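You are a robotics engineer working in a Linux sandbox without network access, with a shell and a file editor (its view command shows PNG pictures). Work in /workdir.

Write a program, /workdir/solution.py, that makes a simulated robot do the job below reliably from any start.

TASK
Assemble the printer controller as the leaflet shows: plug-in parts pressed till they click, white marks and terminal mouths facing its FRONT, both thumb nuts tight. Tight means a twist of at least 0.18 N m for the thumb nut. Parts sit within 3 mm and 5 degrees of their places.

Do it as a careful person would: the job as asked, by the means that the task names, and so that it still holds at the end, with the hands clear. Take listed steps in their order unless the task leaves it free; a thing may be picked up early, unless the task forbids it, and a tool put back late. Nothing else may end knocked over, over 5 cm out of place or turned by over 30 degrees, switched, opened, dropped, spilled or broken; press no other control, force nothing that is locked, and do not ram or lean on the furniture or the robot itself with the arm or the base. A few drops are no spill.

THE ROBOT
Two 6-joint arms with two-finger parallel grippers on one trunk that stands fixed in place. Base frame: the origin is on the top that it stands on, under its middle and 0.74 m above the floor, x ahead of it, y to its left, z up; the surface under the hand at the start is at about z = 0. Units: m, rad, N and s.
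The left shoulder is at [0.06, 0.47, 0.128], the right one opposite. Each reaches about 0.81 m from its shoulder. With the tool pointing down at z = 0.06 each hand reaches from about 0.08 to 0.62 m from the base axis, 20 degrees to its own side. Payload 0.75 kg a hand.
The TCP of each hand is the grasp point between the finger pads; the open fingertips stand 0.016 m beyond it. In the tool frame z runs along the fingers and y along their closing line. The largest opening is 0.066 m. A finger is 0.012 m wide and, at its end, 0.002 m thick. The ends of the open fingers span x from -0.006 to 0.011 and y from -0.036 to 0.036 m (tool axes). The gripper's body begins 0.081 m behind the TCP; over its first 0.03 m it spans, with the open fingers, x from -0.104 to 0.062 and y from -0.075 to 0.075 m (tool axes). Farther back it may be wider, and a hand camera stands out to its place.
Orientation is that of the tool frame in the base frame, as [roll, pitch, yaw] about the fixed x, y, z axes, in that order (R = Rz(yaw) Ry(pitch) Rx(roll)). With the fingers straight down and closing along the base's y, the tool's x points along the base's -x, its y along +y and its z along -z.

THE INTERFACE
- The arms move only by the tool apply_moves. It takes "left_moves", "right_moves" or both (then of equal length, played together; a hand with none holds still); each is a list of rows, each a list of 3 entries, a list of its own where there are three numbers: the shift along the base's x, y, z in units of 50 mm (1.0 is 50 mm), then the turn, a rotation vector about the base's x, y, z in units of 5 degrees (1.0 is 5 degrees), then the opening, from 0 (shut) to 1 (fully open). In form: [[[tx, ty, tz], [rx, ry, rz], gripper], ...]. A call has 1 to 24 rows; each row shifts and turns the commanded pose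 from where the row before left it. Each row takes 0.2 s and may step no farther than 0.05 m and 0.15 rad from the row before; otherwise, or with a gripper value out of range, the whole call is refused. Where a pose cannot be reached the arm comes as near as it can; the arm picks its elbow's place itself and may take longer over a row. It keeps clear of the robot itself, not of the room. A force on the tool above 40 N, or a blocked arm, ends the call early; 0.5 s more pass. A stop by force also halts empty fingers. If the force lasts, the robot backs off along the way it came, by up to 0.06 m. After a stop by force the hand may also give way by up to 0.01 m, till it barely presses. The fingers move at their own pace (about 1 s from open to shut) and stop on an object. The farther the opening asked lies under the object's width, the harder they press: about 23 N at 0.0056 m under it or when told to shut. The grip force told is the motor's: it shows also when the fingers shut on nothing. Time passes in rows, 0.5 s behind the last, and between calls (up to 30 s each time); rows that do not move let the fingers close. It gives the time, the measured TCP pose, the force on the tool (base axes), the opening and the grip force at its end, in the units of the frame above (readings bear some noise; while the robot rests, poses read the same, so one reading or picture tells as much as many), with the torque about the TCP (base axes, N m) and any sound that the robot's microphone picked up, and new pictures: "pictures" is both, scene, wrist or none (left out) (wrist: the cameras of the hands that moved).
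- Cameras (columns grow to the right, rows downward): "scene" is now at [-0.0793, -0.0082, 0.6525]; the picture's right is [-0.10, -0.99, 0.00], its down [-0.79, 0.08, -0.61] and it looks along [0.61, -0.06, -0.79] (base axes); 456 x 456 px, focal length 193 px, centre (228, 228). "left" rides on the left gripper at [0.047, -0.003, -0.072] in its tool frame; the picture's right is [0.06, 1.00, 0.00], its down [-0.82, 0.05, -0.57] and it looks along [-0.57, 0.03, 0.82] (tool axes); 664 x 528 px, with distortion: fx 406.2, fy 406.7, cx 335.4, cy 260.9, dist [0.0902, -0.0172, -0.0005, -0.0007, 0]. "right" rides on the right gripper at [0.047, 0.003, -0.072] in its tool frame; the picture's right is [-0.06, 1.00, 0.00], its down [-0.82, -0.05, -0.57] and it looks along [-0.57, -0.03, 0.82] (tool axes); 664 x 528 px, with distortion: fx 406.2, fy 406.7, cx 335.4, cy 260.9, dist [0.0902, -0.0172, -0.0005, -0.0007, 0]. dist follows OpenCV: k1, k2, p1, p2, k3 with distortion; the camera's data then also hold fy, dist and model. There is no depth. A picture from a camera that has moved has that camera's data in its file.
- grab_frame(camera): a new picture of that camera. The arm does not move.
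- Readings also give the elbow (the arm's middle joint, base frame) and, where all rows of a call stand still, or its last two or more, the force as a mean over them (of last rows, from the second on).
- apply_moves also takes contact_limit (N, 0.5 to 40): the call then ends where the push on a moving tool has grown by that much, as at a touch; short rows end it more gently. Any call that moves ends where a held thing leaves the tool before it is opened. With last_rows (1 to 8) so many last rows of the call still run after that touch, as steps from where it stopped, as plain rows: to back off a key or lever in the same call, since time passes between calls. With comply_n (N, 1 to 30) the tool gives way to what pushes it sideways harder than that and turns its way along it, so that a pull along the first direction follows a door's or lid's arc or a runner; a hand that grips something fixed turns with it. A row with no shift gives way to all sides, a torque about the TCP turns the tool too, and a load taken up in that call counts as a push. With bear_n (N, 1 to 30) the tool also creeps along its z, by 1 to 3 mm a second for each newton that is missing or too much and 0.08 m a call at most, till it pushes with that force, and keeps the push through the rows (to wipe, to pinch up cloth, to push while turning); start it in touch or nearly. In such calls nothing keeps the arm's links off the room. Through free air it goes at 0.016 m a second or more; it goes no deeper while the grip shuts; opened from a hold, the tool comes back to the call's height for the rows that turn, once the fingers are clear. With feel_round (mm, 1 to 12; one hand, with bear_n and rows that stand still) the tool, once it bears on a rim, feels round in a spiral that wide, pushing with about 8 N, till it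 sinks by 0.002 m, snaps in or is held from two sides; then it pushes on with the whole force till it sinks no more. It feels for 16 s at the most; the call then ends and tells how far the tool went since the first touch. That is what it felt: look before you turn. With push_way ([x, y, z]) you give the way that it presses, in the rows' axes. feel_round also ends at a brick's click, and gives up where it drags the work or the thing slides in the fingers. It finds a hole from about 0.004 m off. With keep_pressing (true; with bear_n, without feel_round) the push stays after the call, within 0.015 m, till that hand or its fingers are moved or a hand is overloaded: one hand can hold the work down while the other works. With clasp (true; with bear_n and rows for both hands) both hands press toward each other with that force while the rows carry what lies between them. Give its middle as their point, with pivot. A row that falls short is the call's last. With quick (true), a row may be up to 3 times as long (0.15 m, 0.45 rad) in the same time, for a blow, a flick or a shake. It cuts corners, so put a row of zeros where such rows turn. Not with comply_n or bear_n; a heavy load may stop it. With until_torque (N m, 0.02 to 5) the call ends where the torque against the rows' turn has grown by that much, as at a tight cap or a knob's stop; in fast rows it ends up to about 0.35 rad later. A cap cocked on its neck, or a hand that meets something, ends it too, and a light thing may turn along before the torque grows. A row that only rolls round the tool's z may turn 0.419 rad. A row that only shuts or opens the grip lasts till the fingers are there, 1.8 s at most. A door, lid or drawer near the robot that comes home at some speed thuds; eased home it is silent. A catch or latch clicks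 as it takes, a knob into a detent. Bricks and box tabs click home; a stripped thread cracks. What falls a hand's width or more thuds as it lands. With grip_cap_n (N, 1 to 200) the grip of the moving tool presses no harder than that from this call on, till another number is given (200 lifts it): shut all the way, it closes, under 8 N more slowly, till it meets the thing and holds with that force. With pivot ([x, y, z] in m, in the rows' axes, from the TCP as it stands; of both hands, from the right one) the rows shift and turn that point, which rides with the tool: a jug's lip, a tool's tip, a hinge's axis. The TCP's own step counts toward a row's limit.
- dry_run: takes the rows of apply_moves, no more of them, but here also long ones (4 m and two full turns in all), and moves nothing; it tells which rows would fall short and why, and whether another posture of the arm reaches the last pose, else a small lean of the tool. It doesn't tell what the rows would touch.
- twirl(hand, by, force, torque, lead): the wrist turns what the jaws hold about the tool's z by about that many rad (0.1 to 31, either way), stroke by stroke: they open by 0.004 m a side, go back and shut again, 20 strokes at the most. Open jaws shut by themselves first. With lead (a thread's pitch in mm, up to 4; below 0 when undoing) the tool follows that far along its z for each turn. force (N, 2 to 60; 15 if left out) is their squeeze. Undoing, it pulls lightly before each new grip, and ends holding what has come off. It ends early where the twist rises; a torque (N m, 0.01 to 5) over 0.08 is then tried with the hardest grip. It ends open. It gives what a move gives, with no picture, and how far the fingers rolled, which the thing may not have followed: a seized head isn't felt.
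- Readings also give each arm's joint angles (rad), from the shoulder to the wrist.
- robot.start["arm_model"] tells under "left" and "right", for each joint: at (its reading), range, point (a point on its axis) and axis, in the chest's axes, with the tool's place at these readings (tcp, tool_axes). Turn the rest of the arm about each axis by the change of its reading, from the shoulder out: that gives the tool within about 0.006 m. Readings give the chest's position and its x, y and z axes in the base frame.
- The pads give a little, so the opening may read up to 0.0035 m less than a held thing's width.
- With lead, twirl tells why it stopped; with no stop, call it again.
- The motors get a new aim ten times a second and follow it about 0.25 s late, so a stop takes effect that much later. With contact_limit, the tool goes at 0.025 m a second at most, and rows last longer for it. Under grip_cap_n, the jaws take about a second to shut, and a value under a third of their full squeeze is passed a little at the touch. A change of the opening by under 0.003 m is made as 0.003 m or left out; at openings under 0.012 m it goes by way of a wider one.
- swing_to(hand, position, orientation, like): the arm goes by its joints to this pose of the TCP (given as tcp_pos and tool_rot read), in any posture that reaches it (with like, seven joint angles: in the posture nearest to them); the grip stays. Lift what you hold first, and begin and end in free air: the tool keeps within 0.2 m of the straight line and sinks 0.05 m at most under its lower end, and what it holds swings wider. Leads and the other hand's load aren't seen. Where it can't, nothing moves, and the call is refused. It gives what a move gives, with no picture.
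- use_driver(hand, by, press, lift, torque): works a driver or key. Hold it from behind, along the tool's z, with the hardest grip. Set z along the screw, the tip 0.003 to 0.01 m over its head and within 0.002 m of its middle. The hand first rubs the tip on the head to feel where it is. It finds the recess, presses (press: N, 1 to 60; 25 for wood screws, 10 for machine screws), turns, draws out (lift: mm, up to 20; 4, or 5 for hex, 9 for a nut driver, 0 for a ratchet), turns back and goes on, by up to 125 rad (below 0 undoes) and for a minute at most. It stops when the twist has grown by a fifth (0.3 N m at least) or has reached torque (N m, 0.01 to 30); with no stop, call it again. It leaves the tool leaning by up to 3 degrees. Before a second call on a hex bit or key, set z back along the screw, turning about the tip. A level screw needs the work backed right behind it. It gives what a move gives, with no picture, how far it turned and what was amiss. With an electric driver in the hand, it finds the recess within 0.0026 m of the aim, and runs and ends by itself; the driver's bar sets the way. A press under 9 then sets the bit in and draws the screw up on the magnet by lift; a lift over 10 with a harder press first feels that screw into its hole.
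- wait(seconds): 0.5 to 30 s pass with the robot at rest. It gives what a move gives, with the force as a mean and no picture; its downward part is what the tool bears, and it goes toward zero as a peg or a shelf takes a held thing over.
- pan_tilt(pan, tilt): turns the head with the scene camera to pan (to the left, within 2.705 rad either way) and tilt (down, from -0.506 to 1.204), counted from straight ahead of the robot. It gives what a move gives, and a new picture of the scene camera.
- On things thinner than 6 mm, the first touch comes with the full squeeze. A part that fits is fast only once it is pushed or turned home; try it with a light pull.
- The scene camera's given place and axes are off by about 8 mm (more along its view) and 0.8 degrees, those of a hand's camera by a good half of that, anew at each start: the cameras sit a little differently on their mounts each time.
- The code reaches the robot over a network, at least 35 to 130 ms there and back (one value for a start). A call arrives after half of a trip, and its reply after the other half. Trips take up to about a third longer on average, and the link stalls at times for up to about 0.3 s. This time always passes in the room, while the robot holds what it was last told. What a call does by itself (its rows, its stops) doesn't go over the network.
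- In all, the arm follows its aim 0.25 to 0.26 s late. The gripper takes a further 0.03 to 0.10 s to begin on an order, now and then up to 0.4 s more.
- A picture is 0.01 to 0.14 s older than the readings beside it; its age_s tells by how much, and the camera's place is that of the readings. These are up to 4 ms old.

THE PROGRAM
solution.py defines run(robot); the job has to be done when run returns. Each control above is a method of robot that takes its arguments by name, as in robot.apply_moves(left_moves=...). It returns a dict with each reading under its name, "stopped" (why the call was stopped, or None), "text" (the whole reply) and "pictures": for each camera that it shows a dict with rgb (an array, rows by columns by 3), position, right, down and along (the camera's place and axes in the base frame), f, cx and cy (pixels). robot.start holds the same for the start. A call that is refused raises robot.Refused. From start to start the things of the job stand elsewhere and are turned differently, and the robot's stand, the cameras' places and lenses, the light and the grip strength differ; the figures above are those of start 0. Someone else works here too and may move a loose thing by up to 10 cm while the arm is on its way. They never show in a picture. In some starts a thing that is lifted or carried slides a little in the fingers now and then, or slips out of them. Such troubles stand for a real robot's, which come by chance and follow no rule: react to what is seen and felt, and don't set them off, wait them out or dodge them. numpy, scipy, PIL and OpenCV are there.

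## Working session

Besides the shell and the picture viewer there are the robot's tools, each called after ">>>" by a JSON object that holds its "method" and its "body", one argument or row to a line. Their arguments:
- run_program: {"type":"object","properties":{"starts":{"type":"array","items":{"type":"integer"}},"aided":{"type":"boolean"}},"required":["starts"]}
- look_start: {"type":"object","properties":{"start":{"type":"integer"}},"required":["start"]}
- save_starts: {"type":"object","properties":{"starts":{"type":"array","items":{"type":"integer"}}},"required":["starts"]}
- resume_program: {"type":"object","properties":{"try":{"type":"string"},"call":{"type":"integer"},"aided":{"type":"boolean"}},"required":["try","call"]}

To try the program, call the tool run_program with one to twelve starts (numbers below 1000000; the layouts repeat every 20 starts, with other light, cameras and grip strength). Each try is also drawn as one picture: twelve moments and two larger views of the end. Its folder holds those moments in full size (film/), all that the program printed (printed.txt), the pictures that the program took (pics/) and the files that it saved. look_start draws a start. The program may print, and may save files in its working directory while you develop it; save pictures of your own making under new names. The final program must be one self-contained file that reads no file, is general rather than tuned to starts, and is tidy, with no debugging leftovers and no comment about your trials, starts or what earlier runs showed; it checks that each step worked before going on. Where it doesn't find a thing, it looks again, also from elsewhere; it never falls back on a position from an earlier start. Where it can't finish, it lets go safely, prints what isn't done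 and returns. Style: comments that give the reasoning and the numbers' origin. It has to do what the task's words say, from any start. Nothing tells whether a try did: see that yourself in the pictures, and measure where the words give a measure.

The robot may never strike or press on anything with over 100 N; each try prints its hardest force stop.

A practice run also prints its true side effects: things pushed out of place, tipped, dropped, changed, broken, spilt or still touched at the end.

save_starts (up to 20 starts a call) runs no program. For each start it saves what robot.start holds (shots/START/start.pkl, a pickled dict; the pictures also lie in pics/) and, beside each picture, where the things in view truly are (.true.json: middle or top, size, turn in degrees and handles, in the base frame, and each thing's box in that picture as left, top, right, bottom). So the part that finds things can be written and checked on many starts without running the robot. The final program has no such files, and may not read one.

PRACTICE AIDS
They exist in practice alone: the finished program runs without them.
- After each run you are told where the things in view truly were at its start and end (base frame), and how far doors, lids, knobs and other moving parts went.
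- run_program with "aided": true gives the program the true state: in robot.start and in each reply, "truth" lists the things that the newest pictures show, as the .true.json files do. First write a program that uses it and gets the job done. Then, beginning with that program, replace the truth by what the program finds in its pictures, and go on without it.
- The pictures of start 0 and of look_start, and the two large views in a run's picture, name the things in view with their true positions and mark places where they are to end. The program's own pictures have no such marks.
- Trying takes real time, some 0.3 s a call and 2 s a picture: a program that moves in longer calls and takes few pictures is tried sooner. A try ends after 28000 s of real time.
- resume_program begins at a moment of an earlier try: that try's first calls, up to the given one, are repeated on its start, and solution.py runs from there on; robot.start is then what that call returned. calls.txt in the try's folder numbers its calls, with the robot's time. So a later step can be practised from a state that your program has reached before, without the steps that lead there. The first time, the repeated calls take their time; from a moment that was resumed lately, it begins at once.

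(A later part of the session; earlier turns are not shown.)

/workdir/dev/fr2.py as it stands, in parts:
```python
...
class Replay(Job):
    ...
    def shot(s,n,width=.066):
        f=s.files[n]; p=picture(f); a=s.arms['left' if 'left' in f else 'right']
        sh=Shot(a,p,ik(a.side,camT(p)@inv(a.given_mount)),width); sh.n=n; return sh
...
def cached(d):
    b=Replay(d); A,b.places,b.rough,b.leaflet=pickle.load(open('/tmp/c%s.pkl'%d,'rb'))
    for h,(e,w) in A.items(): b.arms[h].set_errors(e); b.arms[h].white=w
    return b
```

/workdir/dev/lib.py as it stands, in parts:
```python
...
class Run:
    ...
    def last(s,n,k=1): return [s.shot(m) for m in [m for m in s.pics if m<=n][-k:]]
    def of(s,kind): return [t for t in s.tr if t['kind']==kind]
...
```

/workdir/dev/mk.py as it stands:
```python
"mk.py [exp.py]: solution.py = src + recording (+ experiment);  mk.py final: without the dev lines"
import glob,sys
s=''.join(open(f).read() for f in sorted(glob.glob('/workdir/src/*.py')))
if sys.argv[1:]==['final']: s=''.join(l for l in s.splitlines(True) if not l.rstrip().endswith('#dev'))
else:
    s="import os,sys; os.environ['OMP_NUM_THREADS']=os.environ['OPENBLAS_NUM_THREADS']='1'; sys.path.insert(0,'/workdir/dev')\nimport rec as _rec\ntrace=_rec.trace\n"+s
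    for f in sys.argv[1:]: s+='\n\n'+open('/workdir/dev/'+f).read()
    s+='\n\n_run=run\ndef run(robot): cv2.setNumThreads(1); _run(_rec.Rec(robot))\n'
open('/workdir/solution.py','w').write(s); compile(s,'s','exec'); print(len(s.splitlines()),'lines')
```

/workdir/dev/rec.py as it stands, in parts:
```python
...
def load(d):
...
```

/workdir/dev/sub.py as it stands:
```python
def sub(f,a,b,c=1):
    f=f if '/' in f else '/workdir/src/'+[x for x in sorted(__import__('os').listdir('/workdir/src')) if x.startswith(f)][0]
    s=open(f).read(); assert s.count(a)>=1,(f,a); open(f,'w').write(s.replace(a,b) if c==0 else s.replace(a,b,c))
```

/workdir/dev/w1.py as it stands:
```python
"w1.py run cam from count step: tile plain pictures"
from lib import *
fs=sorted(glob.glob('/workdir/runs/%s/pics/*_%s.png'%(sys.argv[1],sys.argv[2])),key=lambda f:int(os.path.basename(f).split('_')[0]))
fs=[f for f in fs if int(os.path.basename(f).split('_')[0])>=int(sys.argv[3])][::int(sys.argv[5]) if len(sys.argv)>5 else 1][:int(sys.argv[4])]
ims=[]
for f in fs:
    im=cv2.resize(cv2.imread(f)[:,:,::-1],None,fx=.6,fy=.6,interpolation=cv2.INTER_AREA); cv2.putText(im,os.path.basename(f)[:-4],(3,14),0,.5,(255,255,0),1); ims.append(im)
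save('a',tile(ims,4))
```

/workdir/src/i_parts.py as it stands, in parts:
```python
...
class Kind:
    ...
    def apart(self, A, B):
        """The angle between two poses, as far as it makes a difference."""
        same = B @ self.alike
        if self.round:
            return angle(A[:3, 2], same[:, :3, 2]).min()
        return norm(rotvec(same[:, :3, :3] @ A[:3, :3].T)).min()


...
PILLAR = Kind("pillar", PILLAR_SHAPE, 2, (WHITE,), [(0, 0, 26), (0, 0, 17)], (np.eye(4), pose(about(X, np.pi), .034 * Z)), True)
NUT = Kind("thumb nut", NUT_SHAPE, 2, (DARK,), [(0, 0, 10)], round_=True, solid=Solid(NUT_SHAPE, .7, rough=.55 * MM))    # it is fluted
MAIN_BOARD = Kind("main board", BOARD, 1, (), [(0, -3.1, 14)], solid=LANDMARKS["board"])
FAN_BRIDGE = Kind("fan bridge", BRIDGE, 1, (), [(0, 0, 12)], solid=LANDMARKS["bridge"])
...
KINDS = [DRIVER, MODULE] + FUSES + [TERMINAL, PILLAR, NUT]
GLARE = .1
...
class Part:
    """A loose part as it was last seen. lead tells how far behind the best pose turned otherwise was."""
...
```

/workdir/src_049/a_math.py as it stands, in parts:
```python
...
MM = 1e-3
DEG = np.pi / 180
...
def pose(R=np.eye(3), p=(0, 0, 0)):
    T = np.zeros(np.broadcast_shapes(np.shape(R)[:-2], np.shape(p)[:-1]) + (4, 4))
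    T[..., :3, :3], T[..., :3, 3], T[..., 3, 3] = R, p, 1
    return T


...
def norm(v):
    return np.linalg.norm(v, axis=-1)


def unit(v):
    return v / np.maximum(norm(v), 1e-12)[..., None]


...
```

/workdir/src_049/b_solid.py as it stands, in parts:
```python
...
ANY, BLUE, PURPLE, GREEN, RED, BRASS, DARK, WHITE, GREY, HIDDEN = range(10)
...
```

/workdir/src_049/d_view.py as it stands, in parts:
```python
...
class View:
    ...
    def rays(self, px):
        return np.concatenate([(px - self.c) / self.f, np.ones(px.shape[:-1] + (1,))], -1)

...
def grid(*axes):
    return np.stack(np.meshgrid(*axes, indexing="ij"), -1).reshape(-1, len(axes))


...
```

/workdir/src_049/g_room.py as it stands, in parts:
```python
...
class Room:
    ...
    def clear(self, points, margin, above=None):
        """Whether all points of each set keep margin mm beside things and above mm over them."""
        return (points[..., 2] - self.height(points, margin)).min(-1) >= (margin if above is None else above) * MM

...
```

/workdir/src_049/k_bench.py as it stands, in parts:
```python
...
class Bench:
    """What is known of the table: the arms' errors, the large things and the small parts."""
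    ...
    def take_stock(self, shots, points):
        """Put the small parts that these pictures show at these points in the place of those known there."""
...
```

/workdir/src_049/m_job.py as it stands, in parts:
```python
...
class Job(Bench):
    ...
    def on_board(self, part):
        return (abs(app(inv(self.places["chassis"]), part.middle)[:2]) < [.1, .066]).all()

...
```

```bash
cd /workdir/dev; cat > w6.py <<'EOF'
"w6.py runs: nuts found in recorded inspections, with and without the allowance for glare"
from lib import *
import lib
ALL=KINDS+[MAIN_BOARD,FAN_BRIDGE]
_search=search; cache={}
def fast(kind,evidence,point,floor):
    if kind is PILLAR: return Part(kind,pose(p=point))
    if kind is NUT: return _search(kind,evidence,point,floor)
    k=(kind.name,tuple(point))
    if k not in cache: cache[k]=_search(kind,evidence,point,floor)
    return cache[k]
lib.search=fast
for run in sys.argv[1:]:
    R=Run(run); out=[]; stocks=[t for t in R.of('stock') if t['shots']==3]; same=0; t0=time.time()
    nuts=[t for t in stocks if any(p[0]=='thumb nut' for p in t['parts'])]
    others=[t for t in stocks if t['parts'] and not any(t is u for u in nuts)]
    for t in nuts[-3:]+others[::max(len(others)//4,1)][:4]:
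        n=t['n']; ck=[c for c in R.of('ckpt') if c['n']<=n][-1]
        b=Bench.__new__(Bench); b.places=dict(ck['places']); b.leaflet=R.leaflet; b.mounted=[(ALL[k],T) for k,T in ck['mounted']]; b.absent=None
        shots=R.last(n,3); pts=grid(*[np.arange(-.04,.04,.003)]*2,[0]); c=([p for p in t['parts'] if p[0]=='thumb nut'] or t['parts'])[0][1][:3,3]; res=[]; cache.clear()
        for lib.GLARE in (1,.1):
            b.parts=[]; b.hints=[]; b.take_stock(shots,pts[norm(pts)<.04]+c*[1,1,0])
            res.append(([p for p in b.parts if p.kind is NUT],max([(h[2].agreed,h[2].worth) for h in b.hints if h[0]==DARK],default=(0,0))))
        (A,ha),(B,hb)=res
        if len(A)==len(B) and all(norm(p.middle-q.middle)<1.2*MM and NUT.apart(p.T,q.T)<6*DEG for p,q in zip(A,B)): same+=1; out.append('%d:%.2f/%.2f'%(len(A),*hb))
        else: print('  DIFF',run,n,[[((p.middle/MM).round().tolist(),round(p.tilt/DEG),'%.2f %.2f'%(p.worth,p.agreed)) for p in P] for P in (A,B)])
    print(run,'same',same,' '.join(out),round(time.time()-t0),flush=True)
EOF
(timeout 280 python w6.py 038_start41 038_start42 038_start44 038_start45 038_start49 > /tmp/o1 2>&1 &  timeout 280 python w6.py 038_start55 038_start57 038_start67 038_start71 038_start72 > /tmp/o2 2>&1; wait); cat /tmp/o1 /tmp/o2 | cut -c1-300
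```

```text
Traceback (most recent call last):
  File "/workdir/dev/w6.py", line 20, in <module>
    shots=R.last(n,3); pts=grid(*[np.arange(-.04,.04,.003)]*2,[0]); c=([p for p in t['parts'] if p[0]=='thumb nut'] or t['parts'])[0][1][:3,3]; res=[]; cache.clear()
  File "/workdir/dev/lib.py", line 74, in last
    def last(s,n,k=1): return [s.shot(m) for m in [m for m in s.pics if m<=n][-k:]]
                               ~~~~~~^^^
  File "/workdir/dev/lib.py", line 73, in shot
    r=s.L[n]; h=[h for h in s.arms if h in r['pictures']][0]; return Shot(s.arms[h],pic(r,h),read_joints(r,h),r[h+'_grip_width'])
                                                                                    ~~~^^^^^
  File "/workdir/dev/rec.py", line 32, in pic
    p=dict(r['pictures'][cam]); p['rgb']=np.ascontiguousarray(cv2.imread(p['file'])[:,:,::-1]); return p
                                                                         ~^^^^^^^^
KeyError: 'file'
Traceback (most recent call last):
  File "/workdir/dev/w6.py", line 20, in <module>
    shots=R.last(n,3); pts=grid(*[np.arange(-.04,.04,.003)]*2,[0]); c=([p for p in t['parts'] if p[0]=='thumb nut'] or t['parts'])[0][1][:3,3]; res=[]; cache.clear()
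  File "/workdir/dev/lib.py", line 74, in last
    def last(s,n,k=1): return [s.shot(m) for m in [m for m in s.pics if m<=n][-k:]]
                               ~~~~~~^^^
  File "/workdir/dev/lib.py", line 73, in shot
    r=s.L[n]; h=[h for h in s.arms if h in r['pictures']][0]; return Shot(s.arms[h],pic(r,h),read_joints(r,h),r[h+'_grip_width'])
                                                                                    ~~~^^^^^
  File "/workdir/dev/rec.py", line 32, in pic
    p=dict(r['pictures'][cam]); p['rgb']=np.ascontiguousarray(cv2.imread(p['file'])[:,:,::-1]); return p
                                                                         ~^^^^^^^^
KeyError: 'file'
```

```bash
cd /workdir/runs; df -h /workdir | tail -1; for d in *; do if [ -f $d/rec.pkl ]; then n=$(ls $d/pics 2>/dev/null | grep -c png); if [ $n -gt 100 ]; then echo -n "$d:$n "; fi; fi; done
```

```text
/dev/vda        252G  6.1G   76G   8% /
047_start312:158 
```

```bash
cd /workdir/dev; ls /tmp/c0*.pkl | tr '\n' ' '; cat > w6.py <<'EOF'
"w6.py runs: nuts found in recorded inspections, with and without the allowance for glare"
from fr2 import *
_search=search; cache={}
def fast(kind,evidence,point,floor):
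    if kind is PILLAR: return Part(kind,pose(p=point))
    if kind is NUT: return _search(kind,evidence,point,floor)
    k=(kind.name,tuple(point))
    if k not in cache: cache[k]=_search(kind,evidence,point,floor)
    return cache[k]
lib.search=fast
for run in sys.argv[1:]:
    b=cached(run); out=[]; same=0; t0=time.time(); J={n:json.load(open(b.files[n][:-3]+'json')) for n in b.pics}; groups=[]; ns=b.pics[40:]
    while len(ns)>2:
        A=np.zeros((3,3)); c=np.zeros(3); rays=[]
        for n in ns[:3]:
            j=J[n]; w=unit(np.array(j['along'])-.26*np.array(j['down'])); M=np.eye(3)-np.outer(w,w); A+=M; c+=M@j['position']; rays.append((M,j['position']))
        p=np.linalg.solve(A+1e-6*np.eye(3),c)
        if ns[2]-ns[0]<8 and all(norm(M@(p-e))<.012 and .11<norm(p-e)<.2 for M,e in rays) and not b.on_board(Part(NUT,pose(p=p))): groups.append(ns[:3]); ns=ns[3:]
        else: ns=ns[1:]
    b.places.pop('board')
    for ns in groups[-3:]+groups[:-3][::max((len(groups)-3)//4,1)][:4]:
        shots=[b.shot(n) for n in ns]; A=np.zeros((3,3)); c=np.zeros(3)
        for s in shots: w=unit(s.T[:3,2]-.26*s.T[:3,1]); M=np.eye(3)-np.outer(w,w); A+=M; c+=M@s.T[:3,3]
        c=np.linalg.solve(A,c); pts=grid(*[np.arange(-.04,.04,.003)]*2,[0]); res=[]; cache.clear()
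        for lib.GLARE in (1,.1):
            b.parts=[]; b.hints=[]; b.take_stock(shots,pts[norm(pts)<.04]+c*[1,1,0])
            res.append(([p for p in b.parts if p.kind is NUT],max([(h[2].agreed,h[2].worth) for h in b.hints if h[0]==DARK],default=(0,0))))
        (A,ha),(B,hb)=res
        if len(A)==len(B) and all(norm(p.middle-q.middle)<1.2*MM and NUT.apart(p.T,q.T)<6*DEG for p,q in zip(A,B)): same+=1; out.append('%d:%.2f/%.2f'%(len(A),*hb))
        else: print('  DIFF',run,ns,[[((p.middle/MM).round().tolist(),round(p.tilt/DEG),'%.2f %.2f'%(p.worth,p.agreed)) for p in P] for P in (A,B)])
    print(run,len(groups),'same',same,' '.join(out),round(time.time()-t0),flush=True)
EOF
(timeout 250 python w6.py 043_start301 043_start302 043_start304 043_start305 049_start500 > /tmp/o1 2>&1 &  timeout 250 python w6.py 043_start307 043_start311 043_start314 043_start317 > /tmp/o2 2>&1; wait); cat /tmp/o1 /tmp/o2 | cut -c1-300
```

```text
/tmp/c043_start301.pkl /tmp/c043_start302.pkl /tmp/c043_start304.pkl /tmp/c043_start305.pkl /tmp/c043_start312.pkl /tmp/c043_start319.pkl /tmp/c049_start500.pkl 043_start301 28 same 7 1:0.00/0.00 1:0.00/0.00 1:0.00/0.00 0:0.00/0.00 0:0.00/0.00 0:0.00/0.00 0:0.00/0.00 8
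043_start302 28 same 7 1:0.00/0.00 1:0.00/0.00 1:0.00/0.00 1:0.00/0.00 0:0.00/0.00 0:0.00/0.00 0:0.00/0.00 9
043_start304 25 same 7 1:0.00/0.00 1:0.23/0.06 1:0.00/0.00 0:0.12/0.14 0:0.00/0.00 0:0.26/0.02 0:0.21/0.00 14
043_start305 27 same 7 2:0.00/0.00 1:0.00/0.00 1:0.00/0.00 0:0.15/0.00 0:0.00/0.00 0:0.00/0.00 0:0.00/0.00 7
  DIFF 049_start500 [2286, 2289, 2291] [[], [([119.0, -60.0, 8.0], 0, '0.26 0.77')]]
  DIFF 049_start500 [1490, 1492, 1494] [[], [([119.0, -61.0, 7.0], 0, '0.18 0.68')]]
049_start500 41 same 5 0:0.26/0.18 1:0.00/0.14 0:0.07/0.02 1:0.00/0.00 0:0.08/0.09 31
Traceback (most recent call last):
  File "/workdir/dev/w6.py", line 12, in <module>
    b=cached(run); out=[]; same=0; t0=time.time(); J={n:json.load(open(b.files[n][:-3]+'json')) for n in b.pics}; groups=[]; ns=b.pics[40:]
  File "/workdir/dev/fr2.py", line 34, in cached
    b=Replay(d); A,b.places,b.rough,b.leaflet=pickle.load(open('/tmp/c%s.pkl'%d,'rb'))
                                                          ~~~~^^^^^^^^^^^^^^^^^^^^^^^
FileNotFoundError: [Errno 2] No such file or directory: '/tmp/c043_start307.pkl'
```

```bash
cd /workdir/dev; cat > w7.py <<'EOF'
from fr2 import *
_search=search; cache={}
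def fast(kind,evidence,point,floor):
    if kind is PILLAR: return Part(kind,pose(p=point))
    if kind is NUT: return _search(kind,evidence,point,floor)
    k=(kind.name,tuple(point))
    if k not in cache: cache[k]=_search(kind,evidence,point,floor)
    return cache[k]
lib.search=fast
for run in sys.argv[1:]:
    b=cached(run); t0=time.time(); shots=[b.shot(n) for n in b.of('right')[:28]]; cache.clear()
    for lib.GLARE in (1,.1):
        b.parts=[]; b.hints=[]; b.take_stock(shots,grid(*(np.arange(a,c,.003) for a,c in zip(*b.USUAL)),[0]))
        print(run,lib.GLARE,[((p.middle/MM).round().tolist(),round(p.tilt/DEG),'%.2f %.2f'%(p.worth,p.agreed)) for p in b.parts if p.kind is NUT],' '.join('%.2f/%.2f'%(h[2].worth,h[2].agreed) for h in b.hints if h[0]==DARK),round(time.time()-t0),flush=True)
EOF
(timeout 200 python w7.py 043_start301 043_start302 049_start500 > /tmp/o1 2>&1 &  timeout 200 python w7.py 043_start304 043_start305 043_start312 > /tmp/o2 2>&1; wait); cat /tmp/o1 /tmp/o2 | cut -c1-300
```

```text
043_start301 1 [([423.0, -264.0, 17.0], 0, '0.68 0.76'), ([442.0, -328.0, 17.0], 0, '0.48 0.71')] 0.11/0.24 0.12/0.32 0.12/0.26 0.15/0.26 0.07/0.24 0.05/0.24 0.10/0.24 23
043_start301 0.1 [([423.0, -264.0, 16.0], 0, '0.70 0.76'), ([442.0, -328.0, 17.0], 0, '0.50 0.71')] 0.12/0.28 0.11/0.34 0.11/0.31 0.13/0.24 0.06/0.21 0.09/0.31 0.07/0.21 29
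043_start302 1 [([446.0, -313.0, 16.0], 0, '0.87 0.76'), ([447.0, -253.0, 16.0], 0, '0.54 0.76'), ([-66.0, 111.0, 13.0], 140, '0.34 0.73')] 0.26/0.36 0.20/0.13 0.24/0.18 0.23/0.19 0.21/0.12 0.21/0.16 0.21/0.17 26
043_start302 0.1 [([446.0, -313.0, 16.0], 0, '0.85 0.75'), ([447.0, -253.0, 16.0], 0, '0.61 0.76'), ([-66.0, 111.0, 13.0], 140, '0.34 0.73')] 0.26/0.36 0.27/0.16 0.29/0.16 0.28/0.16 0.29/0.16 0.30/0.16 0.28/0.20 32
049_start500 1 [([442.0, -311.0, 16.0], 0, '0.69 0.71'), ([443.0, -371.0, 16.0], 0, '0.88 0.77')] 0.00/0.08 0.00/0.11 0.00/0.09 0.00/0.09 0.00/0.05 0.00/0.06 0.00/0.07 28
049_start500 0.1 [([442.0, -311.0, 16.0], 0, '0.72 0.71'), ([443.0, -371.0, 16.0], 0, '0.88 0.77')] 0.00/0.09 0.01/0.30 0.00/0.08 0.00/0.09 0.00/0.05 0.00/0.34 0.00/0.08 35
043_start304 1 [([387.0, -293.0, 17.0], 0, '0.92 0.83'), ([394.0, -191.0, 16.0], 0, '0.94 0.79')] 0.21/0.26 0.21/0.26 0.17/0.33 0.20/0.36 0.24/0.36 0.17/0.17 0.15/0.27 22
043_start304 0.1 [([387.0, -293.0, 17.0], 0, '0.92 0.83'), ([394.0, -191.0, 16.0], 0, '0.94 0.79')] 0.21/0.26 0.21/0.26 0.23/0.35 0.18/0.39 0.19/0.32 0.20/0.29 0.18/0.15 27
043_start305 1 [([440.0, -265.0, 17.0], 0, '0.76 0.82'), ([439.0, -325.0, 16.0], 0, '0.66 0.78'), ([-93.0, -247.0, 13.0], 107, '0.22 0.71')] 0.00/0.12 0.00/0.12 0.00/0.10 0.00/0.13 0.00/0.21 0.00/0.11 0.00/0.05 25
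043_start305 0.1 [([440.0, -265.0, 17.0], 0, '0.72 0.83'), ([439.0, -325.0, 16.0], 0, '0.73 0.79'), ([-87.0, -248.0, 15.0], 109, '0.20 0.69')] 0.00/0.21 0.00/0.09 0.00/0.11 0.00/0.11 0.00/0.19 0.00/0.11 0.00/0.11 32
043_start312 1 [([398.0, -258.0, 17.0], 0, '0.91 0.79'), ([399.0, -318.0, 17.0], 1, '0.64 0.78')] 0.22/0.14 0.19/0.13 0.20/0.38 0.22/0.34 0.29/0.38 0.22/0.14 0.00/0.12 20
043_start312 0.1 [([398.0, -258.0, 17.0], 0, '0.91 0.79'), ([400.0, -319.0, 17.0], 0, '0.65 0.78')] 0.22/0.14 0.19/0.13 0.20/0.38 0.22/0.34 0.29/0.38 0.22/0.14 0.00/0.12 26
```

```bash
cd /workdir/dev; python w1.py 049_start503 left 1372 12 1; cp ../pics/a.png /tmp/b.png;  python w1.py 049_start500 left 1406 12 1; python -c "
import cv2,numpy as np
cv2.imwrite('/tmp/a.png',cv2.resize(np.vstack([cv2.imread('/tmp/b.png'),cv2.imread('/workdir/pics/a.png')]),None,fx=.8,fy=.8,interpolation=cv2.INTER_AREA))"
```

```text
(no output)
```

View /tmp/a.png

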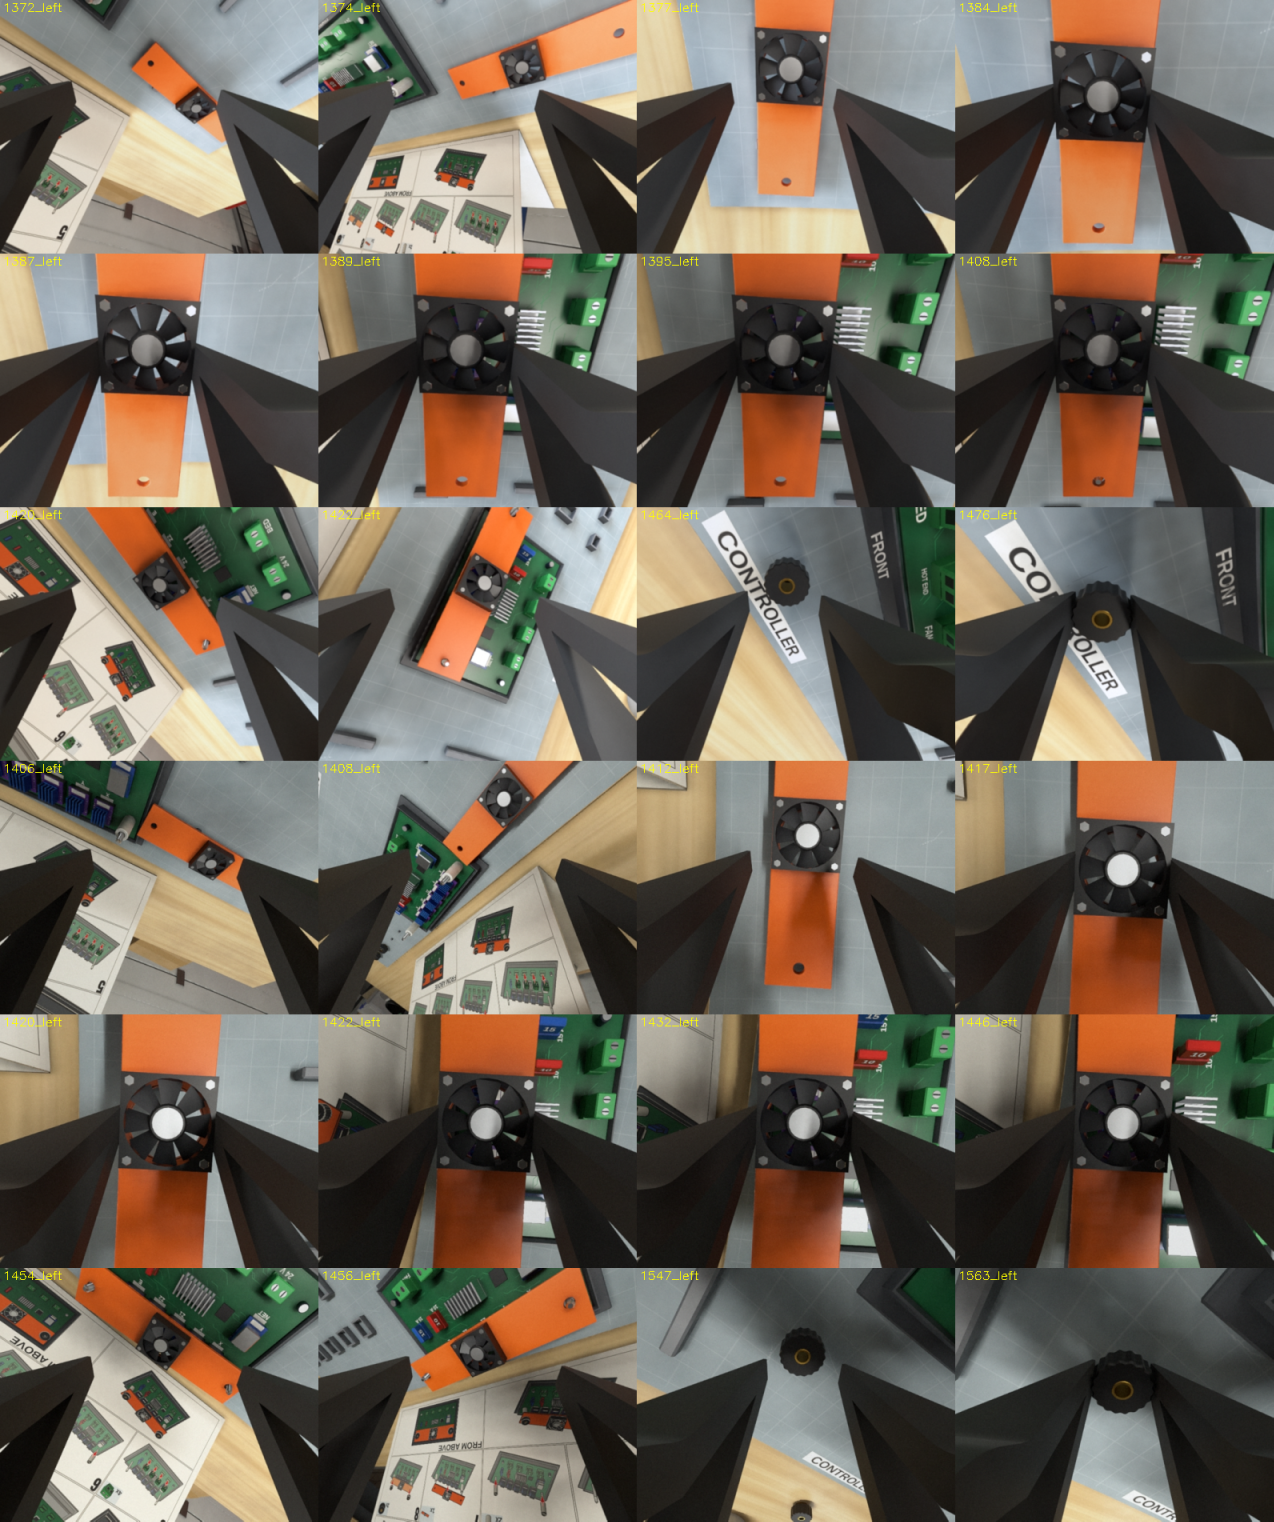

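```bash
cd /workdir/dev; cat > e.py <<'EOF'
from sub import sub
sub('i_parts','''        if kind is NUT:     # where its face mirrors a lamp it is pale grey, so a picture says little against it
            votes = np.maximum(votes, GLARE * votes)
''','''        if kind is NUT:     # where its face mirrors a lamp it is pale grey, so a vote against it counts only a tenth
            votes = np.maximum(votes, votes / 10)
''')
sub('i_parts','GLARE = .1\n','')
EOF
python e.py; python mk.py final; python lint.py | grep -v "unused local"; diff ../solution.py final_049.py; cp ../solution.py final_050.py; cp -r ../src ../src_050
```

```text
2715 lines
1490,1493c1490
<         votes = np.array([e.merit(kind, R, middles) for e in evidence])
<         if kind is NUT:     # where its face mirrors a lamp it is pale grey, so a vote against it counts only a tenth
<             votes = np.maximum(votes, votes / 10)
<         return votes.mean(0) - 15 * wrong
---
>         return np.mean([e.merit(kind, R, middles) for e in evidence], 0) - 15 * wrong
```

>>> {"method": "run_program", "body": {
  "starts": [601,602,604,605,607,611,614,615,617,618]
}}

```text
start 601: the program ran to its end; ended at 3201 s after 1682 calls; force stops 0; side effects: none; picture: runs/051_start601/film.png
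truly, at the start (base frame, m): controller chassis middle [0.345, 0.0, 0.042], turned -90.0 degrees; main board middle [0.278, 0.25, 0.031], turned -90.0 degrees; bridge pillar middle [0.341, -0.208, 0.026], turned -90.0 degrees; bridge pillar middle [0.473, -0.091, 0.026], turned -154.0 degrees; fan bridge middle [0.425, 0.25, 0.027], turned -90.0 degrees; motor driver middle [0.461, -0.013, 0.02], turned -44.0 degrees; motor driver middle [0.406, -0.158, 0.02], turned 87.0 degrees; motor driver middle [0.398, -0.308, 0.02], turned -23.0 degrees; motor driver middle [0.347, -0.322, 0.02], turned 150.0 degrees; motor driver middle [0.514, -0.291, 0.013], turned 118.0 degrees; network module middle [0.305, -0.175, 0.021], turned -90.0 degrees; flat fuse middle [0.471, -0.227, 0.012], turned -94.0 degrees; terminal block middle [0.241, -0.137, 0.016], turned -111.0 degrees; terminal block middle [0.211, -0.3, 0.016], turned 21.0 degrees; terminal block middle [0.05, -0.299, 0.007], turned 94.0 degrees; terminal block middle [0.238, -0.355, 0.016], turned -111.0 degrees
truly, at the end (base frame, m): controller chassis middle [0.343, 0.002, 0.042], turned -90.0 degrees; main board middle [0.343, 0.002, 0.035], turned -90.0 degrees; bridge pillar middle [0.383, 0.086, 0.042], turned -167.0 degrees; fan bridge middle [0.383, 0.001, 0.067], turned -90.0 degrees; network module middle [0.341, 0.068, 0.035], turned -89.0 degrees; flat fuse middle [0.341, -0.044, 0.036], turned 92.0 degrees; flat fuse middle [0.341, -0.072, 0.036], turned -91.0 degrees; terminal block middle [0.299, 0.02, 0.037], turned -89.0 degrees; terminal block middle [0.299, -0.016, 0.037], turned -90.0 degrees; terminal block middle [0.299, 0.056, 0.037], turned -90.0 degrees; terminal block middle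 [0.299, -0.052, 0.037], turned -90.0 degrees; thumb nut middle [0.383, 0.086, 0.07], turned 41.0 degrees; thumb nut middle [0.383, -0.082, 0.07], turned -125.0 degrees
motor driver: the chassis is not where it was
The controller is assembled.

start 602: the program ran to its end; ended at 3076 s after 1634 calls; force stops 0; side effects: none; picture: runs/051_start602/film.png
truly, at the start (base frame, m): controller chassis middle [0.348, 0.018, 0.042], turned -90.0 degrees; main board middle [0.282, 0.268, 0.031], turned -90.0 degrees; bridge pillar middle [0.47, 0.044, 0.026], turned -100.0 degrees; bridge pillar middle [0.393, -0.191, 0.026], turned 137.0 degrees; fan bridge middle [0.429, 0.267, 0.027], turned -90.0 degrees; motor driver middle [0.325, -0.114, 0.02], turned 80.0 degrees; motor driver middle [0.462, -0.029, 0.02], turned 141.0 degrees; motor driver middle [0.346, -0.292, 0.02], turned -77.0 degrees; motor driver middle [0.491, -0.323, 0.02], turned 12.0 degrees; motor driver middle [0.298, -0.382, 0.01], turned -109.0 degrees; network module middle [0.307, -0.157, 0.021], turned -90.0 degrees; flat fuse middle [0.404, -0.268, 0.012], turned 4.0 degrees; flat fuse middle [0.337, -0.244, 0.012], turned 20.0 degrees; terminal block middle [0.206, -0.118, 0.016], turned -30.0 degrees; terminal block middle [0.244, -0.379, 0.007], turned 126.0 degrees; terminal block middle [0.212, -0.219, 0.016], turned -172.0 degrees
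truly, at the end (base frame, m): controller chassis middle [0.347, 0.019, 0.042], turned -91.0 degrees; main board middle [0.347, 0.018, 0.035], turned -91.0 degrees; fan bridge middle [0.388, 0.017, 0.067], turned -91.0 degrees; network module middle [0.346, 0.084, 0.035], turned -92.0 degrees; terminal block middle [0.303, 0.037, 0.037], turned -91.0 degrees; terminal block middle [0.304, 0.073, 0.037], turned -91.0 degrees; terminal block middle [0.301, -0.035, 0.037], turned -91.0 degrees; thumb nut middle [0.385, -0.066, 0.07], turned 146.0 degrees; thumb nut middle [0.389, 0.102, 0.07], turned -49.0 degrees
The controller is assembled.

start 604: the program ran to its end; ended at 505 s after 205 calls; force stops 0; side effects: none; picture: runs/051_start604/film.png
truly, at the start (base frame, m): controller chassis middle [0.299, 0.037, 0.042], turned -90.0 degrees; main board middle [0.231, 0.287, 0.031], turned -90.0 degrees; bridge pillar middle [0.432, -0.132, 0.026], turned -38.0 degrees; bridge pillar middle [0.427, -0.08, 0.026], turned 19.0 degrees; fan bridge middle [0.378, 0.288, 0.027], turned -90.0 degrees; motor driver middle [0.349, -0.105, 0.021], turned 116.0 degrees; motor driver middle [0.425, -0.033, 0.02], turned -15.0 degrees; motor driver middle [0.441, -0.249, 0.02], turned 105.0 degrees; motor driver middle [0.292, -0.328, 0.02], turned -126.0 degrees; network module middle [0.261, -0.108, 0.018], turned -93.0 degrees; terminal block middle [0.045, -0.086, 0.007], turned 46.0 degrees; terminal block middle [0.028, -0.203, 0.007], turned -42.0 degrees; terminal block middle [0.156, -0.26, 0.016], turned 11.0 degrees; thumb nut middle [0.393, -0.19, 0.017], turned 105.0 degrees; thumb nut middle [0.385, -0.291, 0.017], turned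 85.0 degrees; controller kit board middle [0.294, 0.037, 0.01], turned -90.0 degrees
truly, at the end (base frame, m): controller chassis middle [0.299, 0.037, 0.042], turned -90.0 degrees; main board middle [0.231, 0.287, 0.031], turned -90.0 degrees; fan bridge middle [0.378, 0.288, 0.027], turned -90.0 degrees; motor driver middle [0.349, -0.105, 0.021], turned 116.0 degrees; motor driver middle [0.324, -0.21, 0.022], turned -90.0 degrees; network module middle [0.261, -0.108, 0.018], turned -93.0 degrees; terminal block middle [0.045, -0.086, 0.007], turned 46.0 degrees; terminal block middle [0.028, -0.203, 0.007], turned -42.0 degrees; terminal block middle [0.156, -0.26, 0.016], turned 11.0 degrees
a look is left out: the right arm does not get there
main board: the right arm does not get there
main board: the right arm does not get there
main board: the right arm does not get there
main board: the right arm does not get there
main board: the right arm does not get there
main board: the right arm does not get there
main board: the right arm does not get there
main board: the right arm does not get there
main board: the right arm does not get there
main board: the right arm does not get there
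main board: the right arm does not get there
main board: the right arm does not get there
main board: the right arm does not get there
main board: the right arm does not get there
main board: the right arm does not get there
main board: the right arm does not get there
main board: the right arm does not get there
main board: the right arm does not get there
main board: the right arm does not get there
main board: the right arm does not get there
main board: the right arm was stopped: stopped in row 13 (right hand): the arm was blocked (arm near the robot's body); the commanded pose is now the measured one
main board: the right arm does not get there
main board: the right arm does not get there
main board: the right arm does not get there
main board: the right arm does not get there
main board: the right arm does not get there
main board: the right arm does not get there
main board: the right arm does not get there
main board: the right arm does not get there
main board: the right arm does not get there
Given up: the main board could not be seated.
clearing the hands: the right arm does not get there
clearing the hands: the right arm does not get there
clearing the hands: the right arm does not get there
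Not done: main board, motor driver, motor driver, motor driver, motor driver, motor driver, red fuse, blue fuse, network module, terminal block, terminal block, terminal block, terminal block, pillar, pillar, fan bridge, thumb nut, thumb nut

start 605: the program ran to its end; ended at 3503 s after 1841 calls; force stops 0; side effects: none; picture: runs/051_start605/film.png
truly, at the start (base frame, m): controller chassis middle [0.345, 0.0, 0.042], turned -90.0 degrees; main board middle [0.278, 0.25, 0.031], turned -90.0 degrees; bridge pillar middle [0.453, -0.003, 0.026], turned 97.0 degrees; fan bridge middle [0.425, 0.25, 0.027], turned -90.0 degrees; motor driver middle [0.448, -0.043, 0.02], turned 121.0 degrees; motor driver middle [0.311, -0.199, 0.021], turned 57.0 degrees; motor driver middle [0.297, -0.399, 0.01], turned 16.0 degrees; motor driver middle [0.413, -0.369, 0.02], turned 141.0 degrees; motor driver middle [0.353, -0.364, 0.02], turned -105.0 degrees; network module middle [0.327, -0.156, 0.019], turned 83.0 degrees; flat fuse middle [0.505, -0.29, 0.003], turned 65.0 degrees; flat fuse middle [0.328, -0.266, 0.012], turned 99.0 degrees; terminal block middle [0.068, -0.138, 0.007], turned 143.0 degrees; terminal block middle [0.096, -0.299, 0.007], turned -128.0 degrees; terminal block middle [0.197, -0.287, 0.016], turned -89.0 degrees; terminal block middle [0.2, -0.358, 0.016], turned 31.0 degrees
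truly, at the end (base frame, m): controller chassis middle [0.345, 0.012, 0.042], turned -89.0 degrees; main board middle [0.344, 0.012, 0.035], turned -89.0 degrees; fan bridge middle [0.385, 0.012, 0.067], turned -89.0 degrees; motor driver middle [0.386, 0.012, 0.036], turned -89.0 degrees; network module middle [0.341, 0.078, 0.035], turned -90.0 degrees; terminal block middle [0.299, 0.065, 0.037], turned -89.0 degrees; terminal block middle [0.3, 0.029, 0.037], turned -89.0 degrees; thumb nut middle [0.383, 0.097, 0.07], turned 78.0 degrees; thumb nut middle [0.386, -0.071, 0.07], turned -73.0 degrees
blue fuse: the blue fuse does not go in
The controller is assembled.

start 607: the program ran to its end; ended at 3277 s after 1699 calls; force stops 0; side effects: none; picture: runs/051_start607/film.png
truly, at the start (base frame, m): controller chassis middle [0.345, 0.0, 0.042], turned -90.0 degrees; main board middle [0.278, 0.25, 0.031], turned -90.0 degrees; bridge pillar middle [0.399, -0.148, 0.026], turned 24.0 degrees; bridge pillar middle [0.458, 0.034, 0.026], turned -7.0 degrees; fan bridge middle [0.425, 0.25, 0.027], turned -90.0 degrees; motor driver middle [0.478, -0.108, 0.02], turned -161.0 degrees; motor driver middle [0.445, -0.218, 0.022], turned 126.0 degrees; motor driver middle [0.37, -0.247, 0.022], turned -90.0 degrees; motor driver middle [0.39, -0.363, 0.02], turned -156.0 degrees; motor driver middle [0.522, -0.309, 0.01], turned 100.0 degrees; network module middle [0.463, -0.058, 0.018], turned 110.0 degrees; flat fuse middle [0.398, -0.313, 0.012], turned -31.0 degrees; terminal block middle [0.15, -0.164, 0.007], turned 110.0 degrees; terminal block middle [0.08, -0.252, 0.007], turned 20.0 degrees; terminal block middle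 [0.072, -0.299, 0.007], turned 77.0 degrees; terminal block middle [0.251, -0.289, 0.016], turned 13.0 degrees
truly, at the end (base frame, m): controller chassis middle [0.344, 0.002, 0.042], turned -91.0 degrees; main board middle [0.344, 0.002, 0.035], turned -91.0 degrees; bridge pillar middle [0.386, 0.085, 0.042], turned 140.0 degrees; fan bridge middle [0.383, 0.002, 0.067], turned -91.0 degrees; motor driver middle [0.385, -0.025, 0.037], turned -91.0 degrees; network module middle [0.344, 0.068, 0.035], turned -92.0 degrees; flat fuse middle [0.341, -0.043, 0.036], turned 88.0 degrees; flat fuse middle [0.341, -0.071, 0.036], turned -91.0 degrees; terminal block middle [0.3, 0.021, 0.037], turned -91.0 degrees; terminal block middle [0.301, 0.057, 0.037], turned -91.0 degrees; terminal block middle [0.3, -0.015, 0.037], turned -91.0 degrees; thumb nut middle [0.382, -0.083, 0.07], turned -108.0 degrees; thumb nut middle [0.385, 0.085, 0.07], turned 23.0 degrees
main board: the left arm was stopped: stopped in row 7 (left hand): the held thing left the tool; the commanded pose is now the measured one
terminal block: the terminal block has turned in the fingers
The controller is assembled.

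start 611: the program ran to its end; ended at 3186 s after 1691 calls; force stops 1, the hardest at 41 N; side effects: none; picture: runs/051_start611/film.png
truly, at the start (base frame, m): controller chassis middle [0.345, 0.0, 0.042], turned -90.0 degrees; main board middle [0.278, 0.25, 0.031], turned -90.0 degrees; bridge pillar middle [0.459, -0.152, 0.026], turned -118.0 degrees; bridge pillar middle [0.463, 0.044, 0.026], turned -50.0 degrees; fan bridge middle [0.425, 0.25, 0.027], turned -90.0 degrees; motor driver middle [0.416, -0.208, 0.02], turned -155.0 degrees; motor driver middle [0.462, -0.09, 0.02], turned -73.0 degrees; motor driver middle [0.37, -0.247, 0.022], turned -90.0 degrees; motor driver middle [0.461, -0.397, 0.011], turned 155.0 degrees; motor driver middle [0.514, -0.274, 0.011], turned -49.0 degrees; network module middle [0.405, -0.163, 0.018], turned -161.0 degrees; flat fuse middle [0.486, -0.242, 0.012], turned 52.0 degrees; flat fuse middle [0.288, -0.207, 0.012], turned 157.0 degrees; terminal block middle [0.123, -0.175, 0.007], turned 38.0 degrees; terminal block middle [0.216, -0.253, 0.016], turned -52.0 degrees; terminal block middle [0.211, -0.34, 0.016], turned -63.0 degrees
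truly, at the end (base frame, m): controller chassis middle [0.345, 0.003, 0.042], turned -91.0 degrees; main board middle [0.344, 0.003, 0.035], turned -91.0 degrees; fan bridge middle [0.385, 0.002, 0.067], turned -91.0 degrees; network module middle [0.343, 0.069, 0.035], turned -90.0 degrees; terminal block middle [0.301, 0.057, 0.037], turned -91.0 degrees; terminal block middle [0.3, 0.021, 0.037], turned -91.0 degrees; terminal block middle [0.3, -0.015, 0.037], turned -90.0 degrees; terminal block middle [0.3, -0.051, 0.037], turned -91.0 degrees; thumb nut middle [0.386, 0.087, 0.07], turned 161.0 degrees; thumb nut middle [0.384, -0.081, 0.07], turned -130.0 degrees
The controller is assembled.

start 614: the program ran to its end; ended at 3088 s after 1611 calls; force stops 0; side effects: none; picture: runs/051_start614/film.png
truly, at the start (base frame, m): controller chassis middle [0.345, 0.0, 0.042], turned -90.0 degrees; main board middle [0.278, 0.25, 0.031], turned -90.0 degrees; bridge pillar middle [0.481, -0.192, 0.026], turned 37.0 degrees; bridge pillar middle [0.444, -0.028, 0.026], turned -166.0 degrees; fan bridge middle [0.425, 0.25, 0.027], turned -90.0 degrees; motor driver middle [0.416, -0.198, 0.02], turned 127.0 degrees; motor driver middle [0.479, -0.131, 0.02], turned -62.0 degrees; motor driver middle [0.301, -0.383, 0.012], turned 8.0 degrees; motor driver middle [0.421, -0.4, 0.01], turned -68.0 degrees; motor driver middle [0.308, -0.278, 0.02], turned -117.0 degrees; network module middle [0.484, -0.07, 0.018], turned -86.0 degrees; flat fuse middle [0.445, -0.304, 0.012], turned -169.0 degrees; flat fuse middle [0.351, -0.375, 0.008], turned -90.0 degrees; terminal block middle [0.15, -0.16, 0.007], turned -110.0 degrees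; terminal block middle [0.107, -0.316, 0.007], turned -178.0 degrees; terminal block middle [0.203, -0.364, 0.016], turned -68.0 degrees
truly, at the end (base frame, m): controller chassis middle [0.341, 0.0, 0.042], turned -94.0 degrees; main board middle [0.341, -0.001, 0.035], turned -94.0 degrees; bridge pillar middle [0.387, 0.081, 0.042], turned 165.0 degrees; fan bridge middle [0.38, -0.003, 0.067], turned -94.0 degrees; motor driver middle [0.381, -0.031, 0.037], turned -94.0 degrees; network module middle [0.343, 0.065, 0.035], turned -94.0 degrees; flat fuse middle [0.336, -0.047, 0.036], turned 87.0 degrees; flat fuse middle [0.334, -0.075, 0.037], turned -94.0 degrees; terminal block middle [0.293, -0.052, 0.037], turned -94.0 degrees; terminal block middle [0.298, 0.02, 0.037], turned -94.0 degrees; terminal block middle [0.3, 0.055, 0.037], turned -94.0 degrees; terminal block middle [0.296, -0.016, 0.037], turned -94.0 degrees; thumb nut middle [0.386, 0.081, 0.07], turned -128.0 degrees; thumb nut middle [0.375, -0.087, 0.07], turned 52.0 degrees
red fuse: the red fuse is not where it was
The controller is assembled.

start 615: the program ran to its end; ended at 3292 s after 1737 calls; force stops 0; side effects: none; picture: runs/051_start615/film.png
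truly, at the start (base frame, m): controller chassis middle [0.345, 0.05, 0.042], turned -90.0 degrees; main board middle [0.278, 0.3, 0.031], turned -90.0 degrees; bridge pillar middle [0.472, 0.136, 0.026], turned 156.0 degrees; bridge pillar middle [0.475, -0.157, 0.026], turned 170.0 degrees; fan bridge middle [0.425, 0.3, 0.027], turned -90.0 degrees; motor driver middle [0.46, 0.019, 0.02], turned -147.0 degrees; motor driver middle [0.432, -0.112, 0.022], turned 102.0 degrees; motor driver middle [0.291, -0.343, 0.013], turned -176.0 degrees; motor driver middle [0.445, -0.317, 0.02], turned 132.0 degrees; motor driver middle [0.318, -0.217, 0.02], turned -93.0 degrees; network module middle [0.453, 0.09, 0.018], turned 112.0 degrees; flat fuse middle [0.329, -0.283, 0.012], turned 42.0 degrees; flat fuse middle [0.391, -0.33, 0.003], turned 0.0 degrees; terminal block middle [0.136, -0.091, 0.007], turned 175.0 degrees; terminal block middle [0.119, -0.161, 0.007], turned 81.0 degrees; terminal block middle [0.215, -0.196, 0.016], turned 54.0 degrees
truly, at the end (base frame, m): controller chassis middle [0.342, 0.05, 0.042], turned -91.0 degrees; main board middle [0.343, 0.049, 0.035], turned -91.0 degrees; bridge pillar middle [0.383, 0.133, 0.042], turned 14.0 degrees; fan bridge middle [0.382, 0.05, 0.067], turned -91.0 degrees; motor driver middle [0.384, 0.021, 0.037], turned -91.0 degrees; network module middle [0.342, 0.115, 0.036], turned -91.0 degrees; flat fuse middle [0.34, 0.003, 0.036], turned 89.0 degrees; flat fuse middle [0.34, -0.025, 0.036], turned -92.0 degrees; terminal block middle [0.299, 0.068, 0.037], turned -91.0 degrees; terminal block middle [0.298, -0.004, 0.037], turned -91.0 degrees; terminal block middle [0.3, 0.104, 0.037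], turned -91.0 degrees; terminal block middle [0.298, 0.032, 0.037], turned -91.0 degrees; thumb nut middle [0.381, -0.035, 0.07], turned 84.0 degrees; thumb nut middle [0.383, 0.133, 0.07], turned -71.0 degrees
main board: the main board does not go in
fan bridge: the left arm was stopped: stopped in row 5 (left hand): the held thing left the tool; the commanded pose is now the measured one
The controller is assembled.

start 617: the program ran to its end; ended at 3072 s after 1605 calls; force stops 0; side effects: none; picture: runs/051_start617/film.png
truly, at the start (base frame, m): controller chassis middle [0.345, 0.0, 0.042], turned -90.0 degrees; main board middle [0.278, 0.25, 0.031], turned -90.0 degrees; bridge pillar middle [0.347, -0.138, 0.026], turned 83.0 degrees; bridge pillar middle [0.425, -0.145, 0.026], turned 64.0 degrees; fan bridge middle [0.425, 0.25, 0.027], turned -90.0 degrees; motor driver middle [0.478, -0.122, 0.02], turned 133.0 degrees; motor driver middle [0.459, -0.023, 0.02], turned 84.0 degrees; motor driver middle [0.326, -0.256, 0.02], turned 177.0 degrees; motor driver middle [0.489, -0.367, 0.02], turned -102.0 degrees; motor driver middle [0.294, -0.358, 0.02], turned -32.0 degrees; network module middle [0.468, 0.045, 0.018], turned 118.0 degrees; flat fuse middle [0.349, -0.378, 0.007], turned -90.0 degrees; flat fuse middle [0.325, -0.311, 0.012], turned -128.0 degrees; terminal block middle [0.118, -0.116, 0.007], turned -6.0 degrees; terminal block middle [0.177, -0.34, 0.009], turned 43.0 degrees; terminal block middle [0.191, -0.257, 0.016], turned 10.0 degrees
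truly, at the end (base frame, m): controller chassis middle [0.344, 0.002, 0.042], turned -90.0 degrees; main board middle [0.343, 0.002, 0.035], turned -90.0 degrees; bridge pillar middle [0.384, 0.086, 0.042], turned 83.0 degrees; fan bridge middle [0.383, 0.002, 0.067], turned -90.0 degrees; network module middle [0.341, 0.067, 0.036], turned -90.0 degrees; flat fuse middle [0.341, -0.044, 0.036], turned -91.0 degrees; flat fuse middle [0.341, -0.072, 0.036], turned -92.0 degrees; terminal block middle [0.299, -0.016, 0.037], turned -90.0 degrees; terminal block middle [0.299, -0.052, 0.037], turned -90.0 degrees; terminal block middle [0.299, 0.02, 0.037], turned -90.0 degrees; thumb nut middle [0.384, 0.086, 0.07], turned 107.0 degrees; thumb nut middle [0.383, -0.082, 0.07], turned -132.0 degrees
The controller is assembled.

start 618: the program ran to its end; ended at 3134 s after 1616 calls; force stops 1, the hardest at 40 N; side effects: none; picture: runs/051_start618/film.png
truly, at the start (base frame, m): controller chassis middle [0.345, 0.0, 0.042], turned -90.0 degrees; main board middle [0.278, 0.25, 0.031], turned -90.0 degrees; bridge pillar middle [0.464, 0.029, 0.026], turned -133.0 degrees; bridge pillar middle [0.479, -0.168, 0.026], turned -177.0 degrees; fan bridge middle [0.425, 0.25, 0.027], turned -90.0 degrees; motor driver middle [0.315, -0.212, 0.02], turned -105.0 degrees; motor driver middle [0.37, -0.247, 0.022], turned -90.0 degrees; motor driver middle [0.331, -0.317, 0.02], turned -77.0 degrees; motor driver middle [0.512, -0.269, 0.013], turned -117.0 degrees; network module middle [0.305, -0.175, 0.021], turned -90.0 degrees; flat fuse middle [0.465, -0.326, 0.012], turned 112.0 degrees; terminal block middle [0.206, -0.184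, 0.016], turned 118.0 degrees; terminal block middle [0.103, -0.279, 0.007], turned -175.0 degrees; terminal block middle [0.16, -0.268, 0.007], turned -5.0 degrees; thumb nut middle [0.44, -0.265, 0.017], turned -90.0 degrees; thumb nut middle [0.459, -0.377, 0.012], turned 156.0 degrees
truly, at the end (base frame, m): controller chassis middle [0.34, 0.003, 0.042], turned -90.0 degrees; main board middle [0.34, 0.002, 0.035], turned -90.0 degrees; bridge pillar middle [0.381, 0.086, 0.042], turned -90.0 degrees; fan bridge middle [0.381, 0.002, 0.067], turned -90.0 degrees; network module middle [0.338, 0.068, 0.036], turned -90.0 degrees; terminal block middle [0.296, 0.056, 0.037], turned -90.0 degrees; terminal block middle [0.296, 0.02, 0.037], turned -90.0 degrees; terminal block middle [0.296, -0.016, 0.037], turned -90.0 degrees; thumb nut middle [0.381, 0.087, 0.07], turned -87.0 degrees; thumb nut middle [0.38, -0.081, 0.07], turned -55.0 degrees
motor driver: the motor driver cannot be seated as it is held
The controller is assembled.
```

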